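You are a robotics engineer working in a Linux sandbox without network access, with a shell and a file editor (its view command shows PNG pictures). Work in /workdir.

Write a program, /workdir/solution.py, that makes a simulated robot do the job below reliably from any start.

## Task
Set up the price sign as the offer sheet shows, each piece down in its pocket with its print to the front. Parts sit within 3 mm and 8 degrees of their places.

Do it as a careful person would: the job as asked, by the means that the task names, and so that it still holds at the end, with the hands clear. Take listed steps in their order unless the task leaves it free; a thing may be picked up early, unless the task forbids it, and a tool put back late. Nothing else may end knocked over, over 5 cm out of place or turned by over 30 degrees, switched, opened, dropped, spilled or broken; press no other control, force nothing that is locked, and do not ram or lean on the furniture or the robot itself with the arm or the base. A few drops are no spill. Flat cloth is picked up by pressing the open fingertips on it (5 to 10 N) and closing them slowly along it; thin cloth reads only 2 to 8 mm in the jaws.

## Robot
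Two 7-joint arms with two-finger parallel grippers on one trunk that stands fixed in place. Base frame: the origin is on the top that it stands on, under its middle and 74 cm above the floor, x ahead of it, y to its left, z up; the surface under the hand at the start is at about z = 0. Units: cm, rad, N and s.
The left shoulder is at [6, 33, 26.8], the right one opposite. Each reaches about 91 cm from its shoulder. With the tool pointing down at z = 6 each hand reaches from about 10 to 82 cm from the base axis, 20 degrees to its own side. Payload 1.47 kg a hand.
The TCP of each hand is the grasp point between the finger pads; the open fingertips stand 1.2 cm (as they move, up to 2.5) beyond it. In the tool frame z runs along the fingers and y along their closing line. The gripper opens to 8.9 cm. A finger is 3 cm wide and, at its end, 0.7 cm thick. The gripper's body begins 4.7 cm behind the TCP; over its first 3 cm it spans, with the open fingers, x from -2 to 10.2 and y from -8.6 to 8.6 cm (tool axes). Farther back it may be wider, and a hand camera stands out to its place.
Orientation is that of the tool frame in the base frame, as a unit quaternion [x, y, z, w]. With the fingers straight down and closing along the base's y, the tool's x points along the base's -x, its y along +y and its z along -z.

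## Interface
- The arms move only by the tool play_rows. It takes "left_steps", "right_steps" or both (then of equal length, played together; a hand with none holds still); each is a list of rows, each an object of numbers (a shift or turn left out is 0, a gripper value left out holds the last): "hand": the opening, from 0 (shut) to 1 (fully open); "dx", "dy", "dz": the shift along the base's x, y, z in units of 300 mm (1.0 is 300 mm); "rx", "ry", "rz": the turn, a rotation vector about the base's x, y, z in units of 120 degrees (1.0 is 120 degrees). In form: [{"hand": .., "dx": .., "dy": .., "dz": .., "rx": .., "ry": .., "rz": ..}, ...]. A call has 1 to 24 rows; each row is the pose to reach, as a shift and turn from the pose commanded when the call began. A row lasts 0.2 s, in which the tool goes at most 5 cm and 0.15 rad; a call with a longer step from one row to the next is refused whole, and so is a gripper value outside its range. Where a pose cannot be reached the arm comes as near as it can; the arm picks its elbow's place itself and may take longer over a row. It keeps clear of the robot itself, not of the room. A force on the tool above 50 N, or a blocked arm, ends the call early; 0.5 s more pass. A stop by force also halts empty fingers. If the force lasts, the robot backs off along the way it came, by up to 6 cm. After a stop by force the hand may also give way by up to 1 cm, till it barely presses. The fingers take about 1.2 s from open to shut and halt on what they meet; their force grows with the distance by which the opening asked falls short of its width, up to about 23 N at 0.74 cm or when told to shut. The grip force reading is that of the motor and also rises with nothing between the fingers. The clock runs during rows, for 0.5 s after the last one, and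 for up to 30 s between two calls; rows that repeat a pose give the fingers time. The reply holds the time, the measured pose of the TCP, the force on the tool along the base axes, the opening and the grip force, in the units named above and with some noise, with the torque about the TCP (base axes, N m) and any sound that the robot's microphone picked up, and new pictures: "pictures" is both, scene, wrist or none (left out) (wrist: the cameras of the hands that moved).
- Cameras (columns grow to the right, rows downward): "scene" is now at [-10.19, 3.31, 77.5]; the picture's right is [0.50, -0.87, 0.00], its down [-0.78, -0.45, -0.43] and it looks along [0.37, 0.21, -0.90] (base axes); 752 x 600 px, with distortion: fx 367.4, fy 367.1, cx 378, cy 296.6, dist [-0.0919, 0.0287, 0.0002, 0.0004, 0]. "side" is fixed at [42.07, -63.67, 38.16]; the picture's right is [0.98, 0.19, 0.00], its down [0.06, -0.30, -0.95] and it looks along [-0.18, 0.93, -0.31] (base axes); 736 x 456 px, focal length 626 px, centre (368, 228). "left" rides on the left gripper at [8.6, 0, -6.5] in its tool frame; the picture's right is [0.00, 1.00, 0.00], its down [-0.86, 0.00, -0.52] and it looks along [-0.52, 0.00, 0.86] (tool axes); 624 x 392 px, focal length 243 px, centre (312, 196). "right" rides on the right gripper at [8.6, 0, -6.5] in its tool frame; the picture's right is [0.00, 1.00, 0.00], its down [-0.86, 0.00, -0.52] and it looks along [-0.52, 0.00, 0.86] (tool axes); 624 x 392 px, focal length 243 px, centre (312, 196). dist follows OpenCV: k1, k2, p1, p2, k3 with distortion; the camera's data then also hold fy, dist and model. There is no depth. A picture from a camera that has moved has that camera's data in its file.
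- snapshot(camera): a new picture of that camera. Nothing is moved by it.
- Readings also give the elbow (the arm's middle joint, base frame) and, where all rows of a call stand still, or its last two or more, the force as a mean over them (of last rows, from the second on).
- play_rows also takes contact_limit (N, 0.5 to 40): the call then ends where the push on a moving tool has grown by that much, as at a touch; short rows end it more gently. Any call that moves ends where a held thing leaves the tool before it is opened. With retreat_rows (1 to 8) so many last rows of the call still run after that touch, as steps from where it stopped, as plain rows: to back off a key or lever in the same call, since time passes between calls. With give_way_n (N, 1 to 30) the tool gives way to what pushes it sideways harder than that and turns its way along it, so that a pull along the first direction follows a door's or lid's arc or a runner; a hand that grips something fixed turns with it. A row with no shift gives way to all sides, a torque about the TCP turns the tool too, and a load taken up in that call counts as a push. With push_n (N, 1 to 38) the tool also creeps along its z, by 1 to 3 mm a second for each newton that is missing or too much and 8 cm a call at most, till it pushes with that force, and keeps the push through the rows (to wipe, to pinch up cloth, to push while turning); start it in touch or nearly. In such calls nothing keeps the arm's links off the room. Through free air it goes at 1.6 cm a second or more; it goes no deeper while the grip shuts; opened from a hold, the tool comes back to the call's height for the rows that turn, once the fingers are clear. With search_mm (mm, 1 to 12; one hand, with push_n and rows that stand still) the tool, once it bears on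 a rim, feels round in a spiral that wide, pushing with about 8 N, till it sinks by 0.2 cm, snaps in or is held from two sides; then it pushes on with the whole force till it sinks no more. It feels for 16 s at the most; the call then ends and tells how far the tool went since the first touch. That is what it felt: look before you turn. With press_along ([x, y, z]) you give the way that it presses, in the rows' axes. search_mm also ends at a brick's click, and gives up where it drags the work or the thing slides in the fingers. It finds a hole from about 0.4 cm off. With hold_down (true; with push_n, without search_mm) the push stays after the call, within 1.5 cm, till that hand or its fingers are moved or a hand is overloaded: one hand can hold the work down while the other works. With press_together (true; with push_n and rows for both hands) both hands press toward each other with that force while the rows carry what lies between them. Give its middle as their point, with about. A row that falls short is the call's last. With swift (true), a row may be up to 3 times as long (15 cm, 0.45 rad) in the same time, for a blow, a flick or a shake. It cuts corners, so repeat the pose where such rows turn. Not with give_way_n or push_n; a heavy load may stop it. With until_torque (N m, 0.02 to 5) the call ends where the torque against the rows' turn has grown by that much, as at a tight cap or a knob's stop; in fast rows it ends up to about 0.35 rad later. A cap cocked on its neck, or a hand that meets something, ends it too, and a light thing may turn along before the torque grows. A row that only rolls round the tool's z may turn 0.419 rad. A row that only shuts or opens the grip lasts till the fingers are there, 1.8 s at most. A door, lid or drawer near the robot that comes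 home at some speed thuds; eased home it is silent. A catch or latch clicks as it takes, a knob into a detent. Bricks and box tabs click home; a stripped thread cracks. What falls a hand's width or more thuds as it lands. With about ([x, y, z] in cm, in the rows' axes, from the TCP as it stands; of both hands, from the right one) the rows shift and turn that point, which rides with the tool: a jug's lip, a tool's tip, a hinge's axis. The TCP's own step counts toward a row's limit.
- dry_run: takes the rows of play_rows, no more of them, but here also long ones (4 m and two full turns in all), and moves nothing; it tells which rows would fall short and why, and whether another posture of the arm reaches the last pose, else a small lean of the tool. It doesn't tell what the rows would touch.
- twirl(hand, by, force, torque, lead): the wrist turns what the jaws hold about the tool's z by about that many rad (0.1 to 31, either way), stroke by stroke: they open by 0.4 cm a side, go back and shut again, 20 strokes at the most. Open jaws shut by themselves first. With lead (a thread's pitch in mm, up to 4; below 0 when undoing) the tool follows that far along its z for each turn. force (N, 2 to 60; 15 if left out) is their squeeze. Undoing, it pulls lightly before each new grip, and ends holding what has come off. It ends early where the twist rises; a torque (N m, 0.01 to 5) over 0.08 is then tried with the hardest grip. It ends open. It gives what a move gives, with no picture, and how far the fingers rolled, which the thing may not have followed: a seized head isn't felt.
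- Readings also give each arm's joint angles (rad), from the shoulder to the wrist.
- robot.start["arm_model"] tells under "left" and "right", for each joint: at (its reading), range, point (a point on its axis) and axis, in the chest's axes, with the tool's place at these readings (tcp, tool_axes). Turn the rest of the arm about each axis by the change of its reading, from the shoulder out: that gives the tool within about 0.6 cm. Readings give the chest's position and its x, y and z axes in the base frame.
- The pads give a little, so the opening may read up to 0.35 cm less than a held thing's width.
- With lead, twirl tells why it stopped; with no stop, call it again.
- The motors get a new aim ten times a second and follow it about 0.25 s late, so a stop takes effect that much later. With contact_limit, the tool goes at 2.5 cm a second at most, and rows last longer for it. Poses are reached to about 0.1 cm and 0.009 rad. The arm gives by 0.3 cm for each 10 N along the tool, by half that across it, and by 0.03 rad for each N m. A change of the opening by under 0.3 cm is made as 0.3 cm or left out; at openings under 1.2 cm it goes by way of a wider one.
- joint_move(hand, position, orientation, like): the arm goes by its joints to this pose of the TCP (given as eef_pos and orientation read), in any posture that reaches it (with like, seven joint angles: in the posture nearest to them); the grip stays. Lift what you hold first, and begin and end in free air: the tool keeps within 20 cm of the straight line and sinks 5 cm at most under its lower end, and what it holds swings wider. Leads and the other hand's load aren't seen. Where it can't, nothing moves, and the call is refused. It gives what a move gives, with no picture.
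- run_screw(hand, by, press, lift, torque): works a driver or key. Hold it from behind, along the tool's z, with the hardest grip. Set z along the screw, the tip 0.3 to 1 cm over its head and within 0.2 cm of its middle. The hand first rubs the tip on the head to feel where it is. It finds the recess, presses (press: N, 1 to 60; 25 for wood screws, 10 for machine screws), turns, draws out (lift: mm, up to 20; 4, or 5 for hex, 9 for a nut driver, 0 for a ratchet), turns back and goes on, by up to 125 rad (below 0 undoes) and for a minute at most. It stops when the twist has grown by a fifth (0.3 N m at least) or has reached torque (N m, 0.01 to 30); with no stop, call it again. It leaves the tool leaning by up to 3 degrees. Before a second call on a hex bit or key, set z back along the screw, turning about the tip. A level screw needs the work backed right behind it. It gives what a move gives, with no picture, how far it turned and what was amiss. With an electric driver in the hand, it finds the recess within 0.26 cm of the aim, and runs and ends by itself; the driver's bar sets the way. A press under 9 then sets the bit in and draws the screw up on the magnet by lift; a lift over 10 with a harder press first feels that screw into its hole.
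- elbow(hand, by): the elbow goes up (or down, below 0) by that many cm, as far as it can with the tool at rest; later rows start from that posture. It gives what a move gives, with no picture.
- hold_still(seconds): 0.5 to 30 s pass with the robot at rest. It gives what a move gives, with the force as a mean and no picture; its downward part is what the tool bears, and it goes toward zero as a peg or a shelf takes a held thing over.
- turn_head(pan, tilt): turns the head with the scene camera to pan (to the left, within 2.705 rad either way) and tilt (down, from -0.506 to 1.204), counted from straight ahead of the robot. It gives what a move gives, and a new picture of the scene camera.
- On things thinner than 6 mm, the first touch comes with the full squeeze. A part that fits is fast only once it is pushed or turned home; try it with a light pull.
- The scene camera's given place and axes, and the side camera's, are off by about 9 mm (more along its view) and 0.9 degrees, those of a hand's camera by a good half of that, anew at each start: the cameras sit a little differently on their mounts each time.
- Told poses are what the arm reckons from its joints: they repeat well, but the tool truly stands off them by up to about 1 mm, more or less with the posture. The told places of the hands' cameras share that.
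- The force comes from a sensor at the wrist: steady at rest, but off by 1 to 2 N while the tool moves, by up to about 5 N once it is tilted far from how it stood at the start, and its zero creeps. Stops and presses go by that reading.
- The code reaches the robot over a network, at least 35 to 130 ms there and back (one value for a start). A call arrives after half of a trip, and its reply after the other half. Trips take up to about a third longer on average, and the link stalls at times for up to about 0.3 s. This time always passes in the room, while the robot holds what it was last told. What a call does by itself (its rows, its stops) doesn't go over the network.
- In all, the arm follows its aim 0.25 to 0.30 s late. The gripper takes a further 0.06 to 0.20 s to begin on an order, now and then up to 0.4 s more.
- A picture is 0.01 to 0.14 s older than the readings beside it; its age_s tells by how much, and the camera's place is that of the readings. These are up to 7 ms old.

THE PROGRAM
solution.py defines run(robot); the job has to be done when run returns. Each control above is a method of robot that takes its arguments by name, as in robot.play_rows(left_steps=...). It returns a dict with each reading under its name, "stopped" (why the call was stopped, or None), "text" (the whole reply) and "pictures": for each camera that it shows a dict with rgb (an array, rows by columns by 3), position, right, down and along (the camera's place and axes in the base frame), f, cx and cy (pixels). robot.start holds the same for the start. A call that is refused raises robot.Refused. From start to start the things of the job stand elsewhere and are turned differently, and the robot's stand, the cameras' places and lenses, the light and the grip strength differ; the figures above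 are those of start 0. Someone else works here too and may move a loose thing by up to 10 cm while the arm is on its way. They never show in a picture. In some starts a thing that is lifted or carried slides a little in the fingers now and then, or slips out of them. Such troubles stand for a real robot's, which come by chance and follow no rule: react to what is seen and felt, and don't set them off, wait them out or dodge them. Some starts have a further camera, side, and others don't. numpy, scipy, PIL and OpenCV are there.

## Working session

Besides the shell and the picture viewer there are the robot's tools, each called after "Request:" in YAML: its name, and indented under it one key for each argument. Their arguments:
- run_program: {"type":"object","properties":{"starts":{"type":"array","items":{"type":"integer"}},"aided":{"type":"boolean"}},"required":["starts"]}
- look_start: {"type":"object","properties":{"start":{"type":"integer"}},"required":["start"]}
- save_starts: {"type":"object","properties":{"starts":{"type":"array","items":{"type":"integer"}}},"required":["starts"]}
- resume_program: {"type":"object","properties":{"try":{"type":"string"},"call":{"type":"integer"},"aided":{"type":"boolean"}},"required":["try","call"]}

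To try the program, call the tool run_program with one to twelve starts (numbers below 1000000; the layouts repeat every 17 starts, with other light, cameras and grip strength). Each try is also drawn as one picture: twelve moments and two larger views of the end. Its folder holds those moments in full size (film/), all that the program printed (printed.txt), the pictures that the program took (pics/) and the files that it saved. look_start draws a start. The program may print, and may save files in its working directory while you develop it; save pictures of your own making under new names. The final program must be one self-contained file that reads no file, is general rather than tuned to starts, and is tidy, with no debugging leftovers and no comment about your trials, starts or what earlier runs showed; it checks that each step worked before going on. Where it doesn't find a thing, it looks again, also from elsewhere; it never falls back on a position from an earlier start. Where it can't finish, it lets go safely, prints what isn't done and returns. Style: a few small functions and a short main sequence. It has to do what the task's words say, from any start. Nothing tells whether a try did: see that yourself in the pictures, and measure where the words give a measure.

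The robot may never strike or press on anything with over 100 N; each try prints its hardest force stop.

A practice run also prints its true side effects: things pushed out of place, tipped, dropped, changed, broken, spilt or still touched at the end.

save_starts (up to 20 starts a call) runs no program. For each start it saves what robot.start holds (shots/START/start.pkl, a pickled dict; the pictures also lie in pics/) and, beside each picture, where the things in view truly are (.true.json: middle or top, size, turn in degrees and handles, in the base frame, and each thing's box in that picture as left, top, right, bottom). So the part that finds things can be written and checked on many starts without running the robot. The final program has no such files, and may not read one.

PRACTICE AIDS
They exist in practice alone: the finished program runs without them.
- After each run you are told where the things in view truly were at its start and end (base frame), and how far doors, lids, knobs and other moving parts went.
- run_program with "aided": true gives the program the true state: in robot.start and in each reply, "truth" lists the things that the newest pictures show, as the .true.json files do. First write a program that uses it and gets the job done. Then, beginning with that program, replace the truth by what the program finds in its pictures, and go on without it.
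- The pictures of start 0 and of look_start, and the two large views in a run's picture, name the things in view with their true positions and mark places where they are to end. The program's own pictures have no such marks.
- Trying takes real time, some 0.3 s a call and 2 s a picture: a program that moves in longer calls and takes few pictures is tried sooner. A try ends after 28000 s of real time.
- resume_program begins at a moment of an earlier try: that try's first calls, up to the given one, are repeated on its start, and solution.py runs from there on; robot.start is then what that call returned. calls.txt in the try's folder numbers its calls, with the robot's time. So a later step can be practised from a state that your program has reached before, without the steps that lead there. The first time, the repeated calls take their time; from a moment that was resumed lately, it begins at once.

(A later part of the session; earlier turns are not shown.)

```bash
cd /workdir; python3 -c "
import json,pickle
for s in range(17):
    d=pickle.load(open(f'shots/{s}/start.pkl','rb'))
    print('==',s,d['left_eef_pos'],d['right_eef_pos'],d['left_orientation'],d['right_orientation'],d['head pan, tilt'],d['chest position'],{c:(p['rgb'].shape[:2],p['f']) for c,p in d['pictures'].items()}, d['pictures']['scene']['position'])
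    T=json.load(open(f'shots/{s}/pics/000_scene.true.json'))['things']
    for t in T: print('   ',t['name'],t['centre'],t['size'],t['yaw'],{k:v for k,v in t.items() if k not in ('name','centre','size','yaw','box','foot_top_z','tilt')})
"
```

```text
== 0 [38.09, 51.58, 29.18] [39.06, 3.1, 30.41] [0.0, 1.0, 0.0, 0.0] [0.0, 1.0, 0.0, 0.0] [0.518, 1.124] [0.0, -0.02, 26.8] {'scene': ((600, 752), 367.4), 'right': ((392, 624), 242.8), 'left': ((392, 624), 242.8), 'side': ((456, 736), 626.4)} [-10.19   3.31  77.5 ]
    offer header [18.6, 42.0, 2.4] [17.0, 1.4, 4.8] 94.0 {}
    cola plate [47.3, 23.1, 2.4] [9.0, 1.4, 4.8] 102.0 {}
    number two block [15.6, 12.3, 2.4] [3.2, 1.4, 4.8] 52.0 {}
    number eight block [29.9, -9.4, 2.4] [3.2, 1.4, 4.8] 95.0 {}
    number zero block [44.9, 12.5, 2.4] [3.2, 1.4, 4.8] 98.0 {}
    juice plate [46.1, 41.6, 2.4] [9.0, 1.4, 4.8] 105.0 {}
    number four block [52.5, 9.0, 2.4] [3.2, 1.4, 4.8] 150.0 {}
    number seven block [32.0, 3.6, 2.4] [3.2, 1.4, 4.8] 71.0 {}
    number five block [10.9, -14.0, 2.4] [3.2, 1.4, 4.8] -97.0 {}
    water plate [32.5, 41.5, 2.4] [9.0, 1.4, 4.8] -85.0 {}
    tea plate [23.2, 55.5, 2.4] [9.0, 1.4, 4.8] -83.0 {}
    price sign stand [32.0, 20.3, 5.5] [25.0, 13.2, 11.0] -90.0 {}
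    number three block [23.0, -7.0, 2.4] [3.2, 1.4, 4.8] -90.0 {}
    number one block [31.2, -14.5, 2.4] [3.2, 1.4, 4.8] -93.0 {}
    offer sheet [67.8, 25.7, 13.3] [42.0, 19.3, 26.5] -84.0 {}
== 1 [36.88, 27.94, 31.14] [50.17, -9.99, 28.18] [0.0, 1.0, 0.0, 0.0] [0.0, 1.0, 0.0, 0.0] [0.225, 1.201] [-0.0, -0.01, 26.79] {'scene': ((600, 752), 429.4), 'right': ((392, 624), 242.8), 'left': ((392, 624), 242.8), 'side': ((456, 736), 493.8)} [-10.1    1.35  77.03]
    offer header [46.6, 34.9, 2.4] [17.0, 1.4, 4.8] 97.0 {}
    cola plate [29.7, 37.2, 2.4] [9.0, 1.4, 4.8] -125.0 {}
    number two block [46.8, 12.5, 2.4] [3.2, 1.4, 4.8] 73.0 {}
    number eight block [1.9, -17.3, 2.4] [3.2, 1.4, 4.8] -165.0 {}
    number zero block [21.1, 3.8, 2.4] [3.2, 1.4, 4.8] -28.0 {}
    juice plate [11.3, 21.2, 2.4] [9.0, 1.4, 4.8] -31.0 {}
    number four block [21.5, -3.6, 2.4] [3.2, 1.4, 4.8] 19.0 {}
    number seven block [7.5, -18.2, 2.4] [3.2, 1.4, 4.8] -83.0 {}
    number five block [35.6, -13.3, 2.4] [3.2, 1.4, 4.8] 60.0 {}
    water plate [32.5, 26.5, 2.4] [9.0, 1.4, 4.8] -85.0 {}
    offer sheet [67.4, 7.2, 13.3] [42.0, 19.3, 26.5] -97.0 {}
    price sign stand [32.0, 5.3, 5.5] [25.0, 13.2, 11.0] -90.0 {}
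    tea plate [23.2, 40.5, 2.4] [9.0, 1.4, 4.8] -83.0 {}
    number one block [31.2, -29.5, 2.4] [3.2, 1.4, 4.8] -93.0 {}
    number three block [23.0, -22.0, 2.4] [3.2, 1.4, 4.8] -90.0 {}
== 2 [45.46, -8.74, 26.88] [35.58, -53.38, 37.83] [-0.001, 1.0, 0.0, 0.0] [-0.001, 1.0, -0.001, 0.0] [-0.195, 1.093] [-0.0, -0.0, 26.82] {'scene': ((600, 752), 317.7), 'right': ((392, 624), 242.8), 'left': ((392, 624), 242.8), 'side': ((456, 736), 626.4)} [-9.18 -1.35 77.72]
    offer header [34.3, 15.5, 2.4] [17.0, 1.4, 4.8] -20.0 {}
    cola plate [61.7, 1.8, 2.4] [9.0, 1.4, 4.8] -157.0 {}
    number two block [47.0, -17.9, 2.4] [3.2, 1.4, 4.8] -152.0 {}
    number eight block [47.9, -40.6, 2.4] [3.2, 1.4, 4.8] -82.0 {}
    number zero block [17.3, -23.4, 2.4] [3.2, 1.4, 4.8] 35.0 {}
    juice plate [5.5, -10.1, 2.4] [9.0, 1.4, 4.8] 51.0 {}
    number four block [19.8, -38.4, 2.4] [3.2, 1.4, 4.8] 7.0 {}
    number seven block [41.4, -55.9, 2.4] [3.2, 1.4, 4.8] -165.0 {}
    number five block [22.2, -12.3, 2.4] [3.2, 1.4, 4.8] -71.0 {}
    price sign stand [32.0, -19.7, 5.5] [25.0, 13.2, 11.0] -90.0 {}
    water plate [32.5, 1.5, 2.4] [9.0, 1.4, 4.8] -85.0 {}
    offer sheet [65.7, -27.2, 13.3] [42.0, 19.3, 26.5] -101.0 {}
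    number one block [31.2, -54.5, 2.4] [3.2, 1.4, 4.8] -93.0 {}
    number three block [23.0, -47.0, 2.4] [3.2, 1.4, 4.8] -90.0 {}
    tea plate [23.2, 15.5, 2.4] [9.0, 1.4, 4.8] -83.0 {}
== 3 [43.53, 15.67, 29.65] [33.93, -19.52, 37.03] [0.0, 1.0, 0.0, 0.0] [-0.001, 1.0, 0.0, 0.001] [-0.052, 1.162] [0.0, -0.01, 26.8] {'scene': ((600, 752), 407.4), 'right': ((392, 624), 242.8), 'left': ((392, 624), 242.8), 'side': ((456, 736), 556.8)} [-9.63 -0.34 77.26]
    offer header [39.2, 31.2, 2.4] [17.0, 1.4, 4.8] -24.0 {}
    cola plate [5.6, 9.2, 2.4] [9.0, 1.4, 4.8] 12.0 {}
    number two block [27.5, -38.4, 2.4] [3.2, 1.4, 4.8] -18.0 {}
    number eight block [45.0, -27.6, 2.4] [3.2, 1.4, 4.8] 43.0 {}
    number zero block [46.5, -6.2, 2.4] [3.2, 1.4, 4.8] 173.0 {}
    juice plate [38.7, 17.5, 2.4] [9.0, 1.4, 4.8] 124.0 {}
    number four block [25.4, -13.2, 2.4] [3.2, 1.4, 4.8] -168.0 {}
    number seven block [11.3, -21.2, 2.4] [3.2, 1.4, 4.8] 96.0 {}
    number five block [12.1, -4.3, 2.4] [3.2, 1.4, 4.8] -71.0 {}
    offer sheet [62.6, 8.6, 13.3] [42.0, 19.3, 26.5] -92.0 {}
    price sign stand [27.0, 5.3, 5.5] [25.0, 13.2, 11.0] -90.0 {}
    water plate [27.5, 26.5, 2.4] [9.0, 1.4, 4.8] -85.0 {}
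    number one block [26.2, -29.5, 2.4] [3.2, 1.4, 4.8] -93.0 {}
    number three block [18.0, -22.0, 2.4] [3.2, 1.4, 4.8] -90.0 {}
    tea plate [18.2, 40.5, 2.4] [9.0, 1.4, 4.8] -83.0 {}
== 4 [38.3, 8.16, 36.97] [38.06, -26.35, 31.21] [0.0, 1.0, 0.0, 0.0] [0.0, 1.0, 0.0, 0.0] [0.14, 1.122] [0.01, -0.0, 26.8] {'scene': ((600, 752), 353.9), 'right': ((392, 624), 242.8), 'left': ((392, 624), 242.8), 'side': ((456, 736), 535.9)} [-9.36  0.92 77.52]
    offer header [45.8, 22.6, 2.4] [17.0, 1.4, 4.8] 43.0 {}
    cola plate [48.0, 1.9, 2.4] [9.0, 1.4, 4.8] 80.0 {}
    number two block [41.0, -15.6, 2.4] [3.2, 1.4, 4.8] 48.0 {}
    number eight block [8.4, -18.2, 2.4] [3.2, 1.4, 4.8] 73.0 {}
    number zero block [40.1, -30.6, 2.4] [3.2, 1.4, 4.8] -33.0 {}
    juice plate [33.6, 35.7, 2.4] [9.0, 1.4, 4.8] -33.0 {}
    number four block [35.3, -16.4, 2.4] [3.2, 1.4, 4.8] -73.0 {}
    number seven block [8.9, -11.8, 2.4] [3.2, 1.4, 4.8] -23.0 {}
    number five block [18.3, -12.6, 2.4] [3.2, 1.4, 4.8] 80.0 {}
    number one block [31.2, -34.5, 2.4] [3.2, 1.4, 4.8] -93.0 {}
    number three block [23.0, -27.0, 2.4] [3.2, 1.4, 4.8] -90.0 {}
    price sign stand [32.0, 0.3, 5.5] [25.0, 13.2, 11.0] -90.0 {}
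    water plate [32.5, 21.5, 2.4] [9.0, 1.4, 4.8] -85.0 {}
    offer sheet [67.1, 6.8, 13.3] [42.0, 19.3, 26.5] -87.0 {}
== 5 [38.41, 7.47, 28.73] [33.56, -20.14, 34.99] [0.0, 1.0, 0.0, 0.0] [-0.001, 1.0, 0.0, 0.0] [0.108, 1.082] [-0.0, 0.01, 26.81] {'scene': ((600, 752), 425.8), 'right': ((392, 624), 242.8), 'left': ((392, 624), 242.8), 'side': ((456, 736), 579.6)} [-9.01  0.75 77.8 ]
    offer header [43.8, 32.5, 2.4] [17.0, 1.4, 4.8] -178.0 {}
    cola plate [49.1, 23.8, 2.4] [9.0, 1.4, 4.8] -60.0 {}
    number two block [20.2, -7.6, 2.4] [3.2, 1.4, 4.8] -122.0 {}
    number eight block [14.3, -11.4, 2.4] [3.2, 1.4, 4.8] 9.0 {}
    number zero block [40.4, -32.1, 2.4] [3.2, 1.4, 4.8] -107.0 {}
    juice plate [37.9, 37.1, 2.4] [9.0, 1.4, 4.8] 17.0 {}
    number four block [43.3, -5.5, 2.4] [3.2, 1.4, 4.8] 81.0 {}
    number seven block [45.1, 2.4, 2.4] [3.2, 1.4, 4.8] 106.0 {}
    number five block [15.4, -17.9, 2.4] [3.2, 1.4, 4.8] 117.0 {}
    price sign stand [32.0, 5.3, 5.5] [25.0, 13.2, 11.0] -90.0 {}
    water plate [32.5, 26.5, 2.4] [9.0, 1.4, 4.8] -85.0 {}
    number one block [31.2, -29.5, 2.4] [3.2, 1.4, 4.8] -93.0 {}
    offer sheet [65.6, 0.6, 13.3] [42.0, 19.3, 26.5] -88.0 {}
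    number three block [23.0, -22.0, 2.4] [3.2, 1.4, 4.8] -90.0 {}
    tea plate [23.2, 40.5, 2.4] [9.0, 1.4, 4.8] -83.0 {}
== 6 [37.59, 10.97, 33.66] [36.8, -28.01, 32.49] [-0.001, 1.0, 0.0, 0.0] [-0.001, 1.0, -0.001, 0.002] [0.18, 1.155] [0.01, 0.02, 26.82] {'scene': ((600, 752), 385.7), 'right': ((392, 624), 242.8), 'left': ((392, 624), 242.8), 'side': ((456, 736), 626.4)} [-9.67  1.15 77.31]
    offer header [42.4, 11.5, 2.4] [17.0, 1.4, 4.8] -83.0 {}
    cola plate [42.9, 40.9, 2.4] [9.0, 1.4, 4.8] 129.0 {}
    number two block [45.4, -3.6, 2.4] [3.2, 1.4, 4.8] -2.0 {}
    number eight block [20.8, -8.9, 2.4] [3.2, 1.4, 4.8] -104.0 {}
    number zero block [2.9, -12.2, 2.4] [3.2, 1.4, 4.8] -170.0 {}
    juice plate [35.0, 54.5, 2.4] [9.0, 1.4, 4.8] 15.0 {}
    number four block [44.8, -8.9, 2.4] [3.2, 1.4, 4.8] -91.0 {}
    number seven block [54.7, -13.3, 2.4] [3.2, 1.4, 4.8] 134.0 {}
    number five block [36.1, -33.8, 2.4] [3.2, 1.4, 4.8] -69.0 {}
    price sign stand [32.0, 10.3, 5.5] [25.0, 13.2, 11.0] -90.0 {}
    number one block [31.2, -24.5, 2.4] [3.2, 1.4, 4.8] -93.0 {}
    offer sheet [59.3, 19.3, 13.3] [42.0, 19.3, 26.5] -91.0 {}
    number three block [23.0, -17.0, 2.4] [3.2, 1.4, 4.8] -90.0 {}
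    water plate [32.5, 31.5, 2.4] [9.0, 1.4, 4.8] -85.0 {}
== 7 [43.66, 15.52, 27.44] [48.62, -32.81, 26.97] [-0.001, 1.0, -0.001, 0.001] [0.0, 1.0, 0.0, 0.0] [0.075, 1.168] [0.01, 0.0, 26.79] {'scene': ((600, 752), 422.9), 'right': ((392, 624), 242.8), 'left': ((392, 624), 242.8), 'side': ((456, 736), 509.9)} [-9.69  0.47 77.22]
    offer header [43.4, 32.5, 2.4] [17.0, 1.4, 4.8] -110.0 {}
    cola plate [45.6, 11.1, 2.4] [9.0, 1.4, 4.8] 128.0 {}
    number two block [19.2, 8.5, 2.4] [3.2, 1.4, 4.8] 146.0 {}
    number eight block [40.0, -22.1, 2.4] [3.2, 1.4, 4.8] 55.0 {}
    number zero block [39.1, -37.0, 2.4] [3.2, 1.4, 4.8] -147.0 {}
    juice plate [17.6, -10.1, 2.4] [9.0, 1.4, 4.8] -158.0 {}
    number four block [5.1, -17.6, 2.4] [3.2, 1.4, 4.8] 155.0 {}
    number seven block [47.9, -12.6, 2.4] [3.2, 1.4, 4.8] -64.0 {}
    number five block [42.6, -13.6, 2.4] [3.2, 1.4, 4.8] 34.0 {}
    water plate [32.5, 21.5, 2.4] [9.0, 1.4, 4.8] -85.0 {}
    price sign stand [32.0, 0.3, 5.5] [25.0, 13.2, 11.0] -90.0 {}
    number one block [31.2, -34.5, 2.4] [3.2, 1.4, 4.8] -93.0 {}
    offer sheet [63.6, -3.0, 13.3] [42.0, 19.3, 26.5] -83.0 {}
    number three block [23.0, -27.0, 2.4] [3.2, 1.4, 4.8] -90.0 {}
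    tea plate [23.2, 35.5, 2.4] [9.0, 1.4, 4.8] -83.0 {}
== 8 [38.96, -4.54, 33.46] [37.68, -42.22, 34.41] [-0.003, 1.0, -0.001, 0.0] [-0.001, 1.0, 0.0, 0.0] [-0.497, 0.998] [0.0, 0.02, 26.82] {'scene': ((600, 752), 363.6), 'right': ((392, 624), 242.8), 'left': ((392, 624), 242.8), 'side': ((456, 736), 531.6)} [-9.25 -3.67 78.42]
    offer header [50.3, 0.9, 2.4] [17.0, 1.4, 4.8] 68.0 {}
    cola plate [39.4, 1.3, 2.4] [9.0, 1.4, 4.8] 53.0 {}
    number two block [10.3, -56.6, 2.4] [3.2, 1.4, 4.8] -63.0 {}
    number eight block [44.2, -30.8, 2.4] [3.2, 1.4, 4.8] 118.0 {}
    number zero block [20.8, -17.9, 2.4] [3.2, 1.4, 4.8] 57.0 {}
    juice plate [8.7, -12.9, 2.4] [9.0, 1.4, 4.8] -143.0 {}
    number four block [49.8, -27.4, 2.4] [3.2, 1.4, 4.8] -10.0 {}
    number seven block [41.1, -42.4, 2.4] [3.2, 1.4, 4.8] 94.0 {}
    number five block [22.4, -36.3, 2.4] [3.2, 1.4, 4.8] -4.0 {}
    water plate [32.5, 1.5, 2.4] [9.0, 1.4, 4.8] -85.0 {}
    price sign stand [32.0, -19.7, 5.5] [25.0, 13.2, 11.0] -90.0 {}
    number one block [31.2, -54.5, 2.4] [3.2, 1.4, 4.8] -93.0 {}
    number three block [23.0, -47.0, 2.4] [3.2, 1.4, 4.8] -90.0 {}
    offer sheet [67.9, -11.9, 13.3] [42.0, 19.3, 26.5] -89.0 {}
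    tea plate [23.2, 15.5, 2.4] [9.0, 1.4, 4.8] -83.0 {}
== 9 [36.38, 14.4, 34.2] [36.55, -14.03, 37.47] [0.0, 1.0, 0.0, -0.001] [0.0, 1.0, 0.0, 0.001] [0.002, 1.14] [-0.01, 0.01, 26.8] {'scene': ((600, 752), 334.4), 'right': ((392, 624), 242.8), 'left': ((392, 624), 242.8), 'side': ((456, 736), 521.8)} [-9.44e+00  1.00e-02  7.74e+01]
    offer header [14.3, 12.4, 2.4] [17.0, 1.4, 4.8] -175.0 {}
    cola plate [40.9, 38.1, 2.4] [9.0, 1.4, 4.8] -59.0 {}
    number two block [49.3, 19.2, 2.4] [3.2, 1.4, 4.8] -41.0 {}
    number eight block [36.3, -7.6, 2.4] [3.2, 1.4, 4.8] 19.0 {}
    number zero block [44.6, -17.2, 2.4] [3.2, 1.4, 4.8] 52.0 {}
    juice plate [47.6, 10.4, 2.4] [9.0, 1.4, 4.8] 77.0 {}
    number four block [46.6, -2.4, 2.4] [3.2, 1.4, 4.8] 87.0 {}
    number seven block [31.3, -30.3, 2.4] [3.2, 1.4, 4.8] 163.0 {}
    number five block [16.1, -16.8, 2.4] [3.2, 1.4, 4.8] -158.0 {}
    price sign stand [32.0, 10.3, 5.5] [25.0, 13.2, 11.0] -90.0 {}
    water plate [32.5, 31.5, 2.4] [9.0, 1.4, 4.8] -85.0 {}
    number one block [31.2, -24.5, 2.4] [3.2, 1.4, 4.8] -93.0 {}
    number three block [23.0, -17.0, 2.4] [3.2, 1.4, 4.8] -90.0 {}
    offer sheet [65.7, 18.9, 13.3] [42.0, 19.3, 26.5] -81.0 {}
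== 10 [46.28, 0.99, 36.45] [43.28, -44.85, 29.9] [-0.001, 1.0, 0.0, 0.0] [0.0, 1.0, 0.0, 0.001] [-0.075, 1.115] [-0.01, 0.01, 26.8] {'scene': ((600, 752), 424.9), 'right': ((392, 624), 242.8), 'left': ((392, 624), 242.8), 'side': ((456, 736), 626.4)} [-9.25 -0.51 77.57]
    offer header [48.5, -4.9, 2.4] [17.0, 1.4, 4.8] 78.0 {}
    cola plate [19.2, 13.6, 2.4] [9.0, 1.4, 4.8] 108.0 {}
    number two block [6.0, -6.8, 2.4] [3.2, 1.4, 4.8] -95.0 {}
    number eight block [27.7, -27.9, 2.4] [3.2, 1.4, 4.8] 113.0 {}
    number zero block [12.9, -12.3, 2.4] [3.2, 1.4, 4.8] -174.0 {}
    juice plate [53.2, 11.0, 2.4] [9.0, 1.4, 4.8] 73.0 {}
    number four block [24.4, -20.6, 2.4] [3.2, 1.4, 4.8] 81.0 {}
    number seven block [49.7, -27.0, 2.4] [3.2, 1.4, 4.8] -18.0 {}
    number five block [44.4, -22.5, 2.4] [3.2, 1.4, 4.8] 149.0 {}
    number one block [31.2, -39.5, 2.4] [3.2, 1.4, 4.8] -93.0 {}
    offer sheet [67.8, 2.7, 13.3] [42.0, 19.3, 26.5] -86.0 {}
    price sign stand [32.0, -4.7, 5.5] [25.0, 13.2, 11.0] -90.0 {}
    number three block [23.0, -32.0, 2.4] [3.2, 1.4, 4.8] -90.0 {}
    water plate [32.5, 16.5, 2.4] [9.0, 1.4, 4.8] -85.0 {}
== 11 [46.21, -2.08, 35.74] [39.1, -50.74, 31.55] [0.0, 1.0, 0.0, 0.0] [-0.001, 1.0, 0.0, -0.001] [-0.351, 1.07] [-0.0, -0.02, 26.79] {'scene': ((600, 752), 318.1), 'right': ((392, 624), 242.8), 'left': ((392, 624), 242.8), 'side': ((456, 736), 626.4)} [-9.3  -2.45 77.89]
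    offer header [38.3, 25.7, 2.4] [17.0, 1.4, 4.8] 27.0 {}
    cola plate [42.3, 8.5, 2.4] [9.0, 1.4, 4.8] 96.0 {}
    number two block [0.2, -23.2, 2.4] [3.2, 1.4, 4.8] 178.0 {}
    number eight block [44.8, -28.9, 2.4] [3.2, 1.4, 4.8] 30.0 {}
    number zero block [27.6, -31.9, 2.4] [3.2, 1.4, 4.8] -177.0 {}
    juice plate [43.9, -2.9, 2.4] [9.0, 1.4, 4.8] -110.0 {}
    number four block [35.9, -48.5, 2.4] [3.2, 1.4, 4.8] -20.0 {}
    number seven block [42.3, -18.5, 2.4] [3.2, 1.4, 4.8] 61.0 {}
    number five block [9.0, -50.7, 2.4] [3.2, 1.4, 4.8] -126.0 {}
    number one block [26.2, -49.5, 2.4] [3.2, 1.4, 4.8] -93.0 {}
    offer sheet [60.0, -21.9, 13.3] [42.0, 19.3, 26.5] -95.0 {}
    number three block [18.0, -42.0, 2.4] [3.2, 1.4, 4.8] -90.0 {}
    price sign stand [27.0, -14.7, 5.5] [25.0, 13.2, 11.0] -90.0 {}
    water plate [27.5, 6.5, 2.4] [9.0, 1.4, 4.8] -85.0 {}
== 12 [46.35, 0.57, 32.24] [39.6, -40.89, 31.24] [-0.002, 1.0, -0.001, 0.001] [0.0, 1.0, 0.0, 0.0] [-0.045, 1.108] [0.01, -0.01, 26.8] {'scene': ((600, 752), 375.5), 'right': ((392, 624), 242.8), 'left': ((392, 624), 242.8), 'side': ((456, 736), 489.2)} [-9.19 -0.31 77.62]
    offer header [40.8, 39.7, 2.4] [17.0, 1.4, 4.8] 31.0 {}
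    cola plate [45.2, 28.0, 2.4] [9.0, 1.4, 4.8] 81.0 {}
    number two block [31.2, -46.8, 2.4] [3.2, 1.4, 4.8] 99.0 {}
    number eight block [11.3, -16.5, 2.4] [3.2, 1.4, 4.8] 140.0 {}
    number zero block [34.5, -36.0, 2.4] [3.2, 1.4, 4.8] 141.0 {}
    juice plate [23.7, 19.1, 2.4] [9.0, 1.4, 4.8] -91.0 {}
    number four block [41.7, -27.0, 2.4] [3.2, 1.4, 4.8] 104.0 {}
    number seven block [45.4, 1.1, 2.4] [3.2, 1.4, 4.8] -20.0 {}
    number five block [42.8, -13.1, 2.4] [3.2, 1.4, 4.8] 12.0 {}
    offer sheet [62.2, -5.1, 13.3] [42.0, 19.3, 26.5] -100.0 {}
    number one block [26.2, -39.5, 2.4] [3.2, 1.4, 4.8] -93.0 {}
    price sign stand [27.0, -4.7, 5.5] [25.0, 13.2, 11.0] -90.0 {}
    number three block [18.0, -32.0, 2.4] [3.2, 1.4, 4.8] -90.0 {}
    water plate [27.5, 16.5, 2.4] [9.0, 1.4, 4.8] -85.0 {}
== 13 [40.14, 23.09, 30.33] [37.78, -10.39, 30.84] [-0.002, 1.0, 0.0, 0.002] [0.0, 1.0, 0.0, 0.0] [0.148, 1.136] [0.01, -0.0, 26.81] {'scene': ((600, 752), 378.2), 'right': ((392, 624), 242.8), 'left': ((392, 624), 242.8), 'side': ((456, 736), 604.2)} [-9.48  0.97 77.43]
    offer header [46.7, 37.2, 2.4] [17.0, 1.4, 4.8] -110.0 {}
    cola plate [15.2, 15.7, 2.4] [9.0, 1.4, 4.8] -108.0 {}
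    number two block [8.1, -18.4, 2.4] [3.2, 1.4, 4.8] 173.0 {}
    number eight block [5.4, -6.9, 2.4] [3.2, 1.4, 4.8] -51.0 {}
    number zero block [18.0, -11.6, 2.4] [3.2, 1.4, 4.8] -170.0 {}
    juice plate [44.9, 3.1, 2.4] [9.0, 1.4, 4.8] 1.0 {}
    number four block [18.8, 4.4, 2.4] [3.2, 1.4, 4.8] -137.0 {}
    number seven block [50.0, -21.5, 2.4] [3.2, 1.4, 4.8] 100.0 {}
    number five block [41.9, -4.2, 2.4] [3.2, 1.4, 4.8] 88.0 {}
    price sign stand [32.0, 10.3, 5.5] [25.0, 13.2, 11.0] -90.0 {}
    water plate [32.5, 31.5, 2.4] [9.0, 1.4, 4.8] -85.0 {}
    number one block [31.2, -24.5, 2.4] [3.2, 1.4, 4.8] -93.0 {}
    number three block [23.0, -17.0, 2.4] [3.2, 1.4, 4.8] -90.0 {}
    offer sheet [65.4, 8.3, 13.3] [42.0, 19.3, 26.5] -87.0 {}
    tea plate [23.2, 45.5, 2.4] [9.0, 1.4, 4.8] -83.0 {}
== 14 [36.04, 15.27, 32.67] [40.89, -21.69, 29.12] [0.0, 1.0, 0.0, 0.0] [0.0, 1.0, 0.0, 0.001] [0.246, 1.124] [-0.01, -0.0, 26.8] {'scene': ((600, 752), 401.9), 'right': ((392, 624), 242.8), 'left': ((392, 624), 242.8), 'side': ((456, 736), 522.7)} [-9.51  1.63 77.51]
    offer header [43.6, 29.1, 2.4] [17.0, 1.4, 4.8] -70.0 {}
    cola plate [25.7, 44.7, 2.4] [9.0, 1.4, 4.8] 155.0 {}
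    number two block [44.4, -13.8, 2.4] [3.2, 1.4, 4.8] -151.0 {}
    number eight block [39.3, -16.5, 2.4] [3.2, 1.4, 4.8] 174.0 {}
    number zero block [27.0, -26.8, 2.4] [3.2, 1.4, 4.8] -96.0 {}
    juice plate [20.4, 24.9, 2.4] [9.0, 1.4, 4.8] 50.0 {}
    number four block [45.9, -8.3, 2.4] [3.2, 1.4, 4.8] 155.0 {}
    number seven block [7.8, -12.5, 2.4] [3.2, 1.4, 4.8] 53.0 {}
    number five block [13.6, 5.1, 2.4] [3.2, 1.4, 4.8] -140.0 {}
    water plate [32.5, 21.5, 2.4] [9.0, 1.4, 4.8] -85.0 {}
    number one block [31.2, -34.5, 2.4] [3.2, 1.4, 4.8] -93.0 {}
    price sign stand [32.0, 0.3, 5.5] [25.0, 13.2, 11.0] -90.0 {}
    number three block [23.0, -27.0, 2.4] [3.2, 1.4, 4.8] -90.0 {}
    tea plate [23.2, 35.5, 2.4] [9.0, 1.4, 4.8] -83.0 {}
    offer sheet [65.5, 1.0, 13.3] [42.0, 19.3, 26.5] -100.0 {}
== 15 [38.54, 7.01, 34.16] [39.39, -31.11, 29.74] [-0.001, 1.0, 0.0, 0.0] [0.0, 1.0, 0.0, 0.0] [0.101, 1.145] [0.01, 0.0, 26.8] {'scene': ((600, 752), 307.1), 'right': ((392, 624), 242.8), 'left': ((392, 624), 242.8), 'side': ((456, 736), 626.4)} [-9.51  0.65 77.38]
    offer header [50.9, 27.7, 2.4] [17.0, 1.4, 4.8] 71.0 {}
    cola plate [8.9, 11.3, 2.4] [9.0, 1.4, 4.8] 171.0 {}
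    number two block [35.7, -28.6, 2.4] [3.2, 1.4, 4.8] -71.0 {}
    number eight block [13.3, -0.1, 2.4] [3.2, 1.4, 4.8] -136.0 {}
    number zero block [44.1, -4.8, 2.4] [3.2, 1.4, 4.8] -49.0 {}
    juice plate [-2.3, 13.4, 2.4] [9.0, 1.4, 4.8] -90.0 {}
    number four block [34.1, -20.5, 2.4] [3.2, 1.4, 4.8] 54.0 {}
    number seven block [41.7, -18.0, 2.4] [3.2, 1.4, 4.8] -177.0 {}
    number five block [26.4, -24.3, 2.4] [3.2, 1.4, 4.8] -104.0 {}
    number one block [26.2, -29.5, 2.4] [3.2, 1.4, 4.8] -93.0 {}
    price sign stand [27.0, 5.3, 5.5] [25.0, 13.2, 11.0] -90.0 {}
    offer sheet [59.9, -4.6, 13.3] [42.0, 19.3, 26.5] -94.0 {}
    number three block [18.0, -22.0, 2.4] [3.2, 1.4, 4.8] -90.0 {}
    water plate [27.5, 26.5, 2.4] [9.0, 1.4, 4.8] -85.0 {}
== 16 [31.65, 4.56, 37.85] [32.13, -22.42, 36.92] [0.0, 1.0, 0.0, 0.0] [0.0, 1.0, 0.0, 0.0] [0.267, 1.105] [0.01, 0.0, 26.79] {'scene': ((600, 752), 330.3), 'right': ((392, 624), 242.8), 'left': ((392, 624), 242.8), 'side': ((456, 736), 587.4)} [-9.39  1.79 77.64]
    offer header [45.5, 16.5, 2.4] [17.0, 1.4, 4.8] 68.0 {}
    cola plate [28.0, 51.2, 2.4] [9.0, 1.4, 4.8] -101.0 {}
    number two block [48.9, -9.9, 2.4] [3.2, 1.4, 4.8] -159.0 {}
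    number eight block [49.7, -15.1, 2.4] [3.2, 1.4, 4.8] 152.0 {}
    number zero block [12.5, -16.1, 2.4] [3.2, 1.4, 4.8] -134.0 {}
    juice plate [36.4, 43.0, 2.4] [9.0, 1.4, 4.8] 26.0 {}
    number four block [17.1, -22.4, 2.4] [3.2, 1.4, 4.8] 176.0 {}
    number seven block [31.3, -7.7, 2.4] [3.2, 1.4, 4.8] -134.0 {}
    number five block [31.9, -16.6, 2.4] [3.2, 1.4, 4.8] 47.0 {}
    price sign stand [32.0, 10.3, 5.5] [25.0, 13.2, 11.0] -90.0 {}
    number one block [31.2, -24.5, 2.4] [3.2, 1.4, 4.8] -93.0 {}
    number three block [23.0, -17.0, 2.4] [3.2, 1.4, 4.8] -90.0 {}
    offer sheet [61.4, 17.8, 13.3] [42.0, 19.3, 26.5] -92.0 {}
    water plate [32.5, 31.5, 2.4] [9.0, 1.4, 4.8] -85.0 {}
```

```bash
cd /workdir; mkdir -p tmp; python3 -c "
import cv2,numpy as np
for k,rng in enumerate([range(0,6),range(6,12),range(12,17)]):
    ims=[cv2.resize(cv2.imread(f'shots/{s}/pics/000_scene.png'),(660,520),interpolation=cv2.INTER_AREA) for s in rng]
    while len(ims)<6: ims.append(ims[0]*0)
    cv2.imwrite(f'tmp/sc{k}.png',np.vstack([np.hstack(ims[:3]),np.hstack(ims[3:])]))
"
```

```text
(no output)
```

View /workdir/tmp/sc0.png

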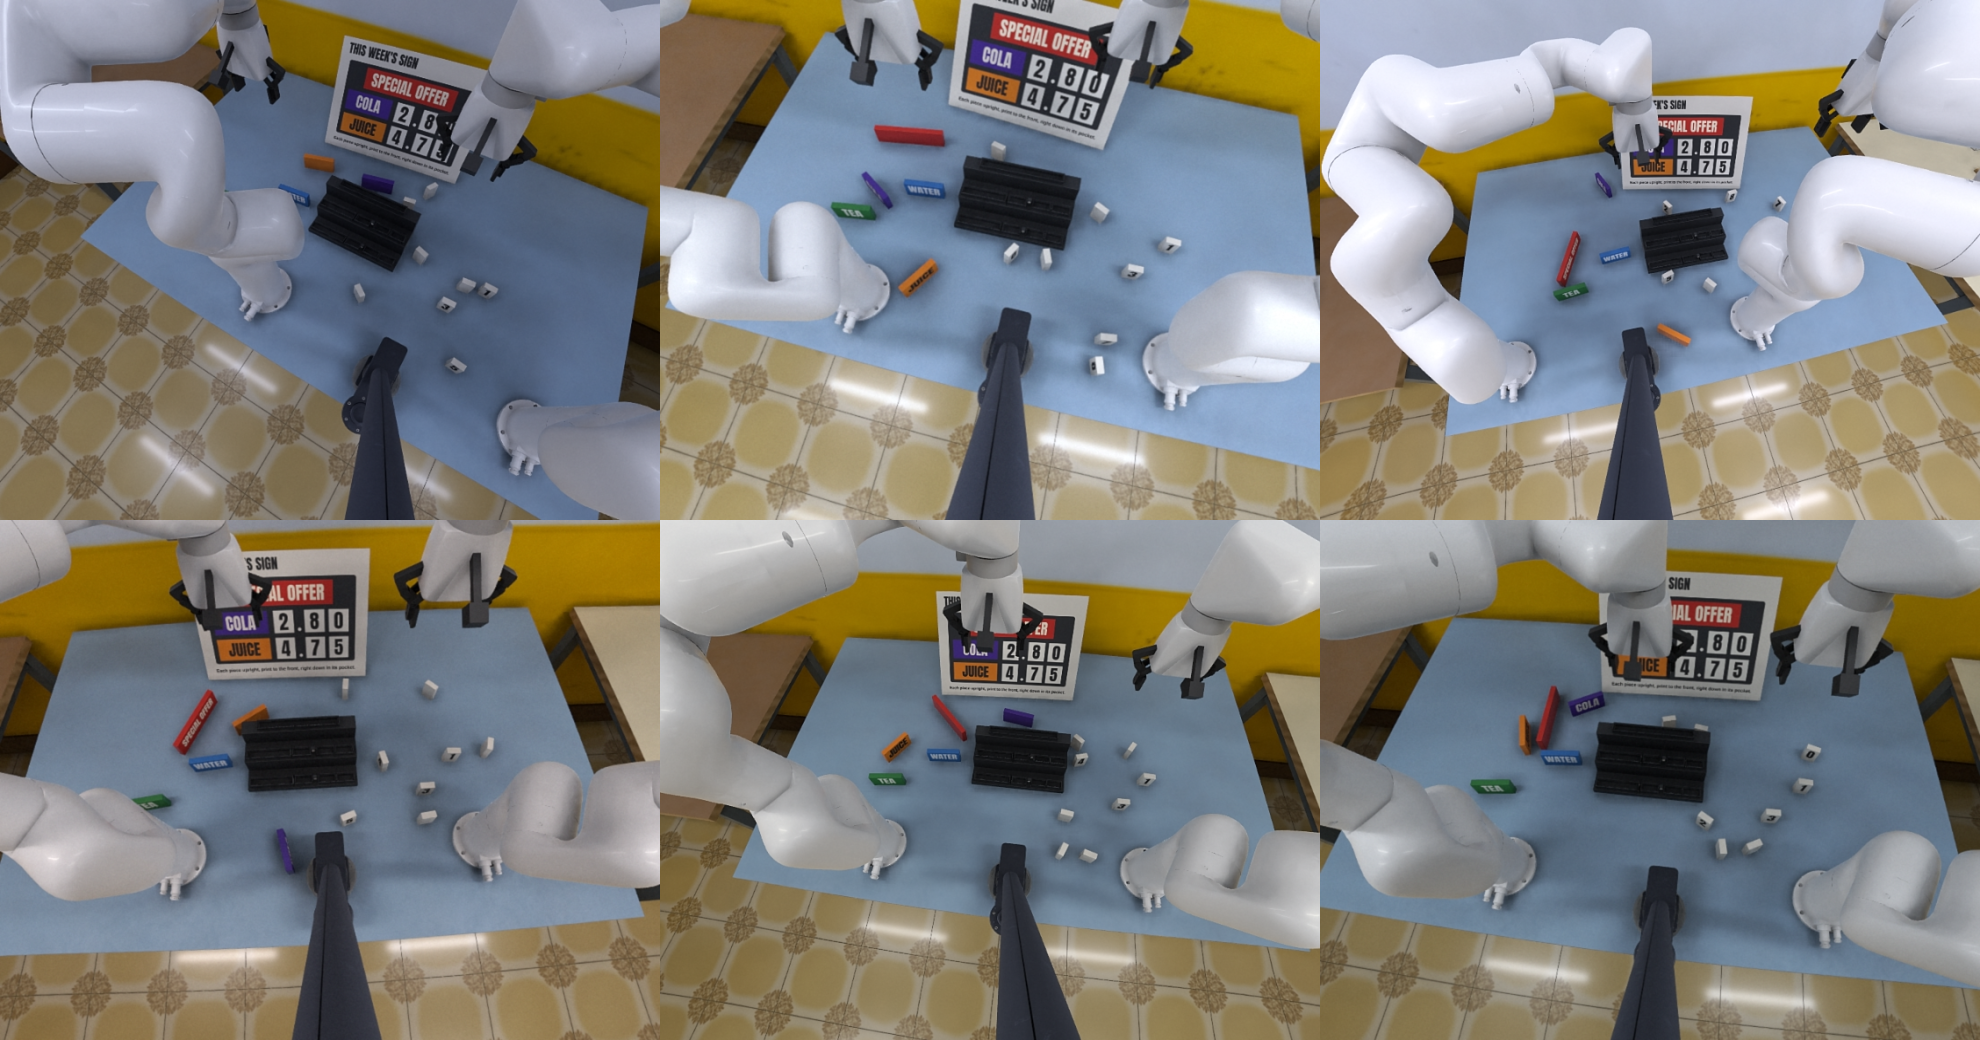

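View /workdir/tmp/sc1.png

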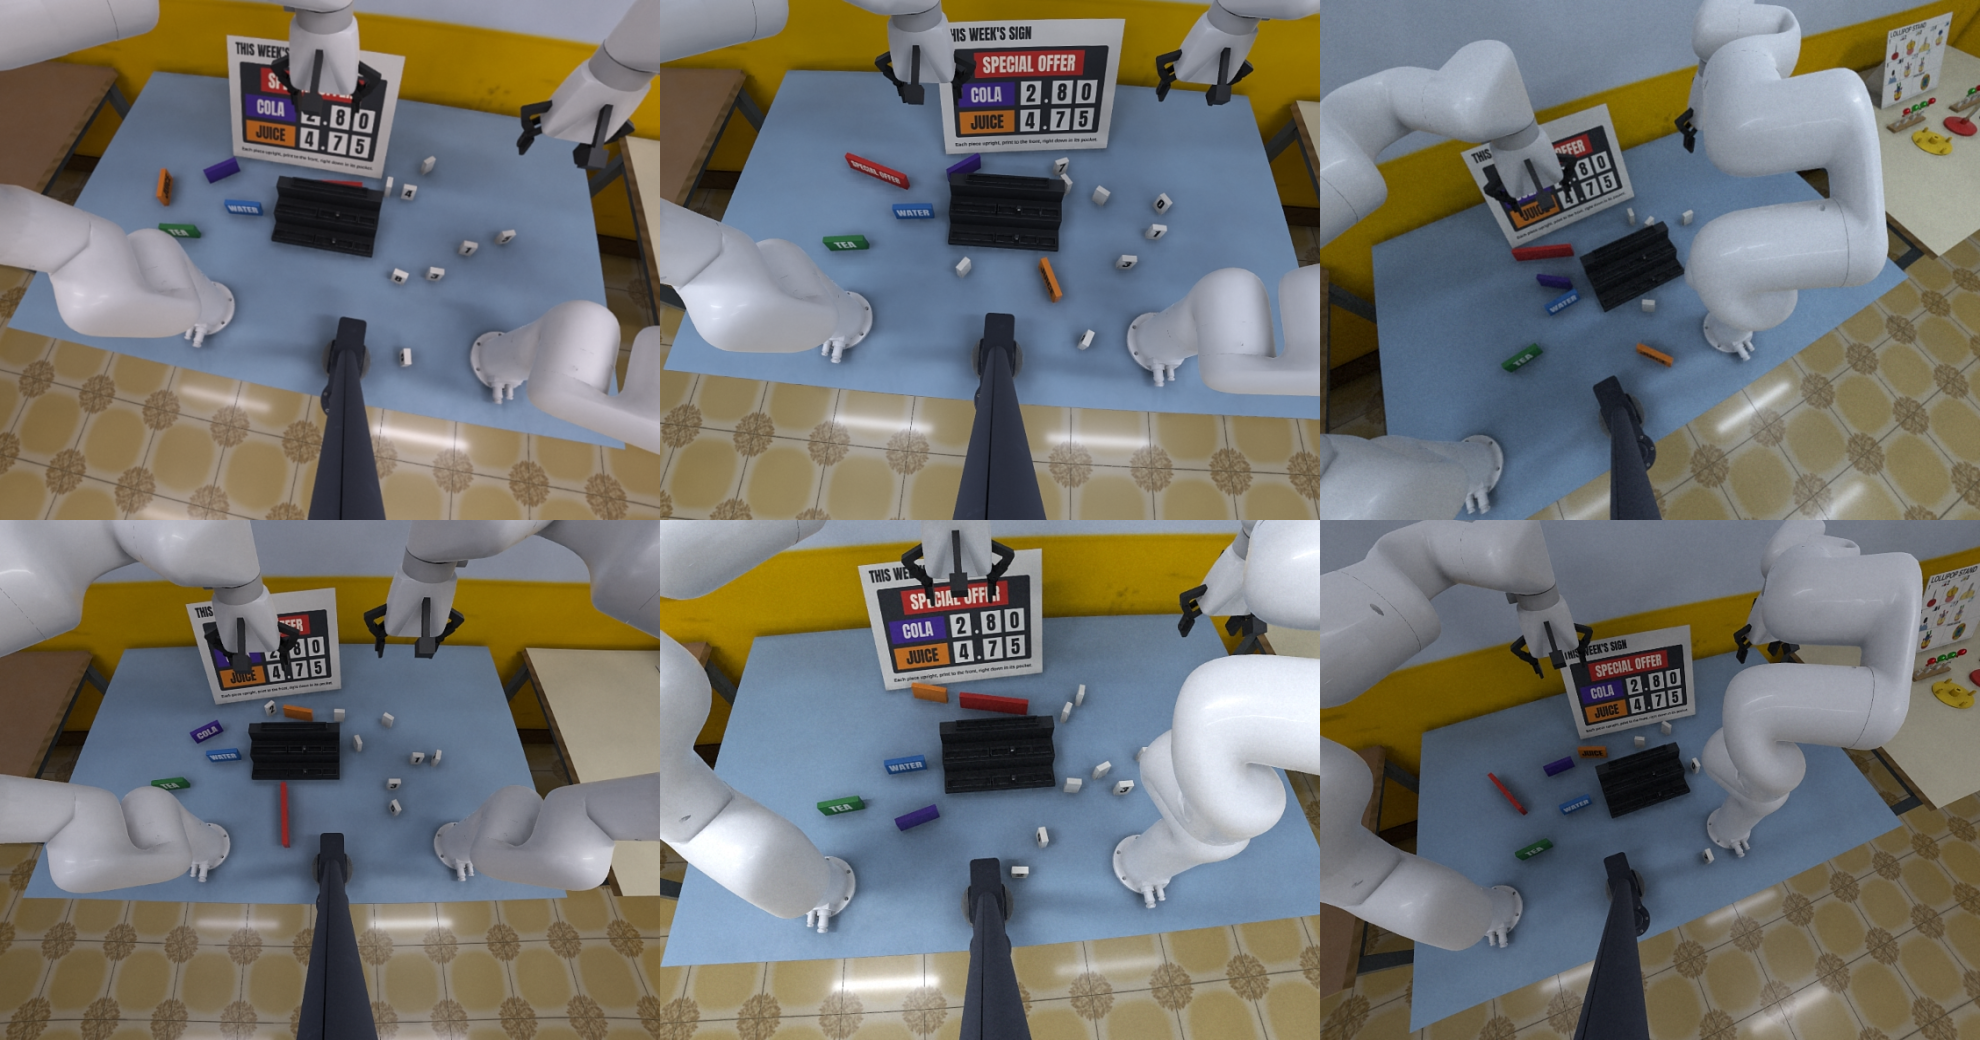

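View /workdir/tmp/sc2.png

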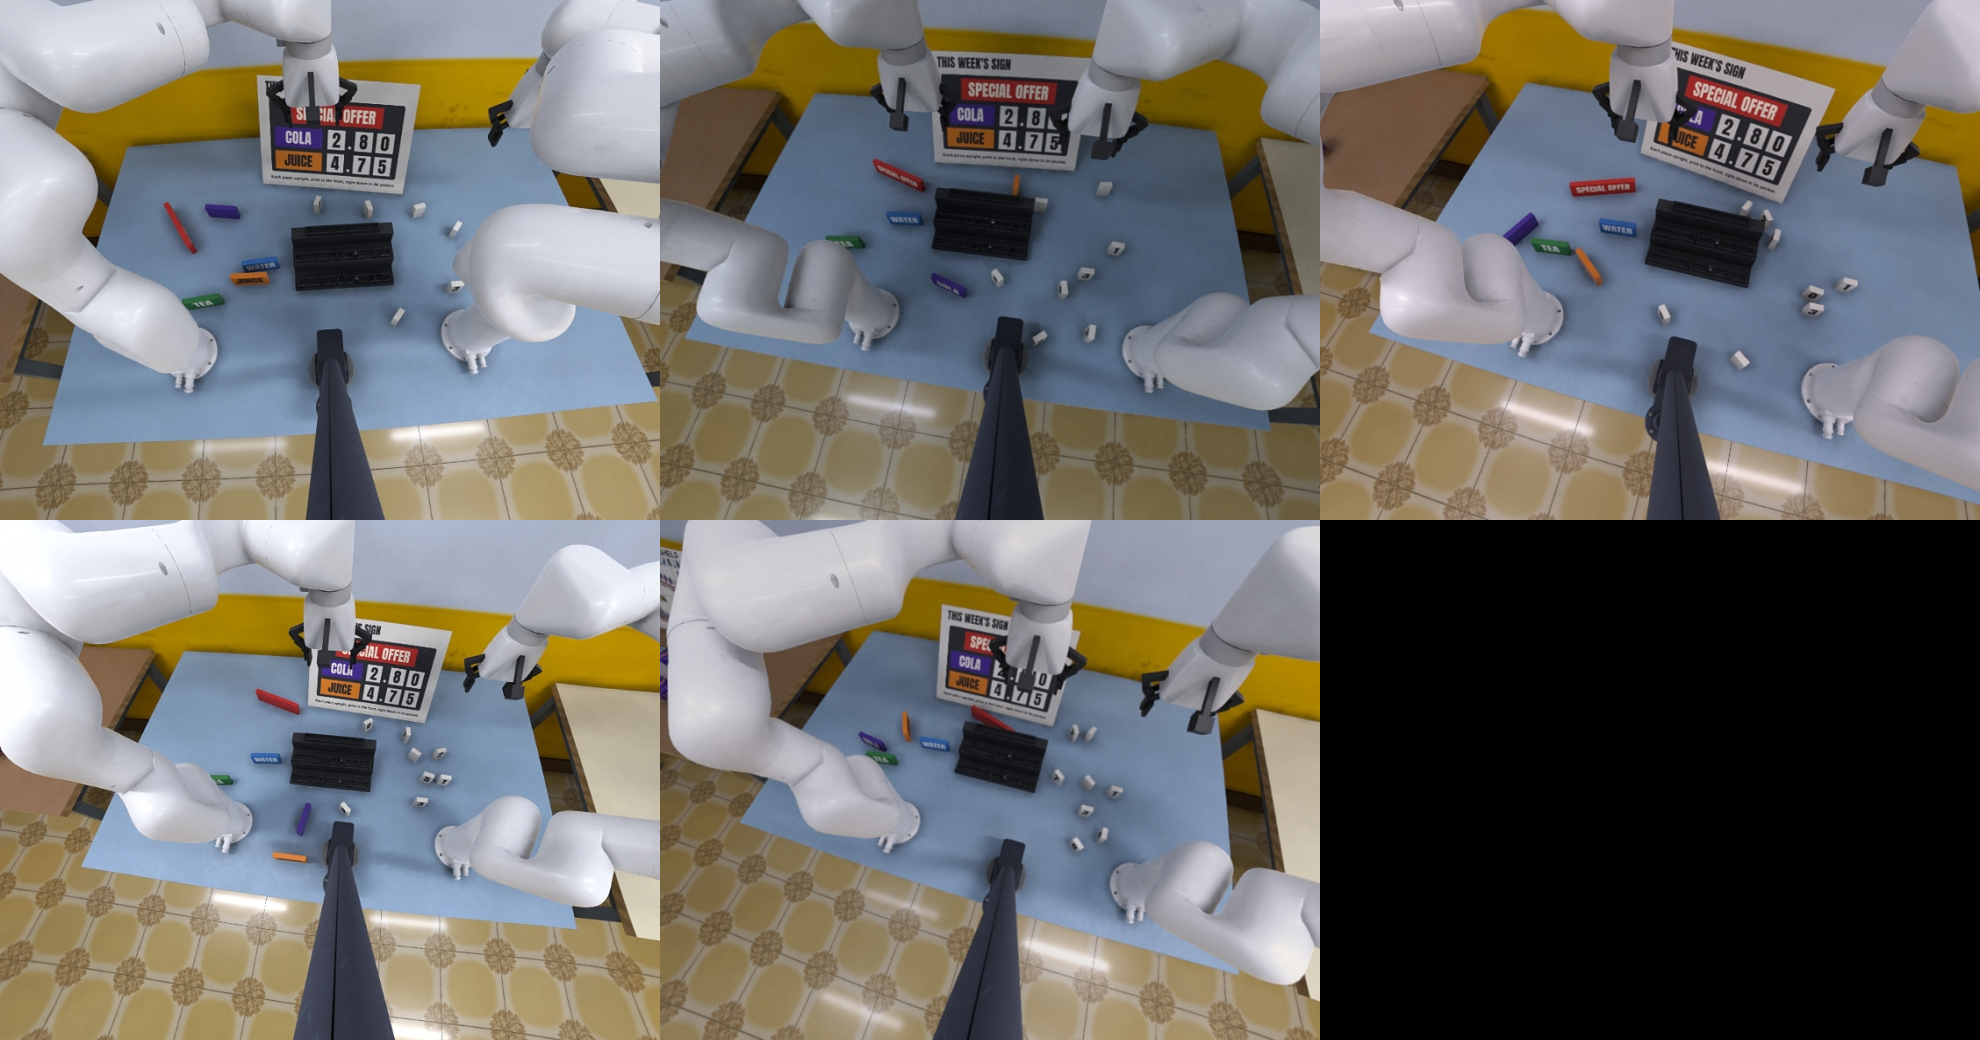

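Request:
look_start:
  start: 1

```text
t: 0.0
left_eef_pos: [36.88, 27.94, 31.14]
left_orientation: [0.0, 1.0, 0.0, 0.0]
left_force: [0.0, 0.0, 0.0]
left_ft_torque: [0.0, 0.0, 0.0]
left_grip_width: 8.89
left_finger_force: 0.1
left_joint angles: [1.126, -0.789, -0.661, 2.292, -0.452, 1.527, -2.496]
left_elbow: [1.21, 50.5, 50.39]
right_eef_pos: [50.17, -9.99, 28.18]
right_orientation: [0.0, 1.0, 0.0, 0.0]
right_force: [0.0, 0.0, 0.0]
right_ft_torque: [0.0, 0.0, 0.0]
right_grip_width: 8.89
right_finger_force: 0.1
right_joint angles: [0.103, 0.072, 0.391, 1.808, -0.028, 1.267, -2.641]
right_elbow: [12.71, -30.31, 55.7]
chest position: [-0.0, -0.01, 26.79]
chest axes: [[1.0, 0.0004, 0.0], [-0.0004, 1.0, 0.0], [0.0, 0.0, 1.0]]
head pan, tilt: [0.225, 1.201]
pictures: runs/002_start1/pics/000_scene.png, runs/002_start1/pics/000_right.png, runs/002_start1/pics/000_left.png, runs/002_start1/pics/000_side.png
```

```bash
cd /workdir; python3 -c "
import cv2,numpy as np
ims=[]
for s,c in [(4,'left'),(5,'left'),(16,'left'),(15,'left')]:
    im=cv2.imread(f'shots/{s}/pics/000_{c}.png')
    im=(255*(im/255.)**0.55).astype(np.uint8)
    ims.append(cv2.resize(im,None,fx=1.5,fy=1.5,interpolation=cv2.INTER_CUBIC))
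cv2.imwrite('tmp/a.png',np.vstack([np.hstack(ims[:2]),np.hstack(ims[2:])]))
"
```

```text
(no output)
```

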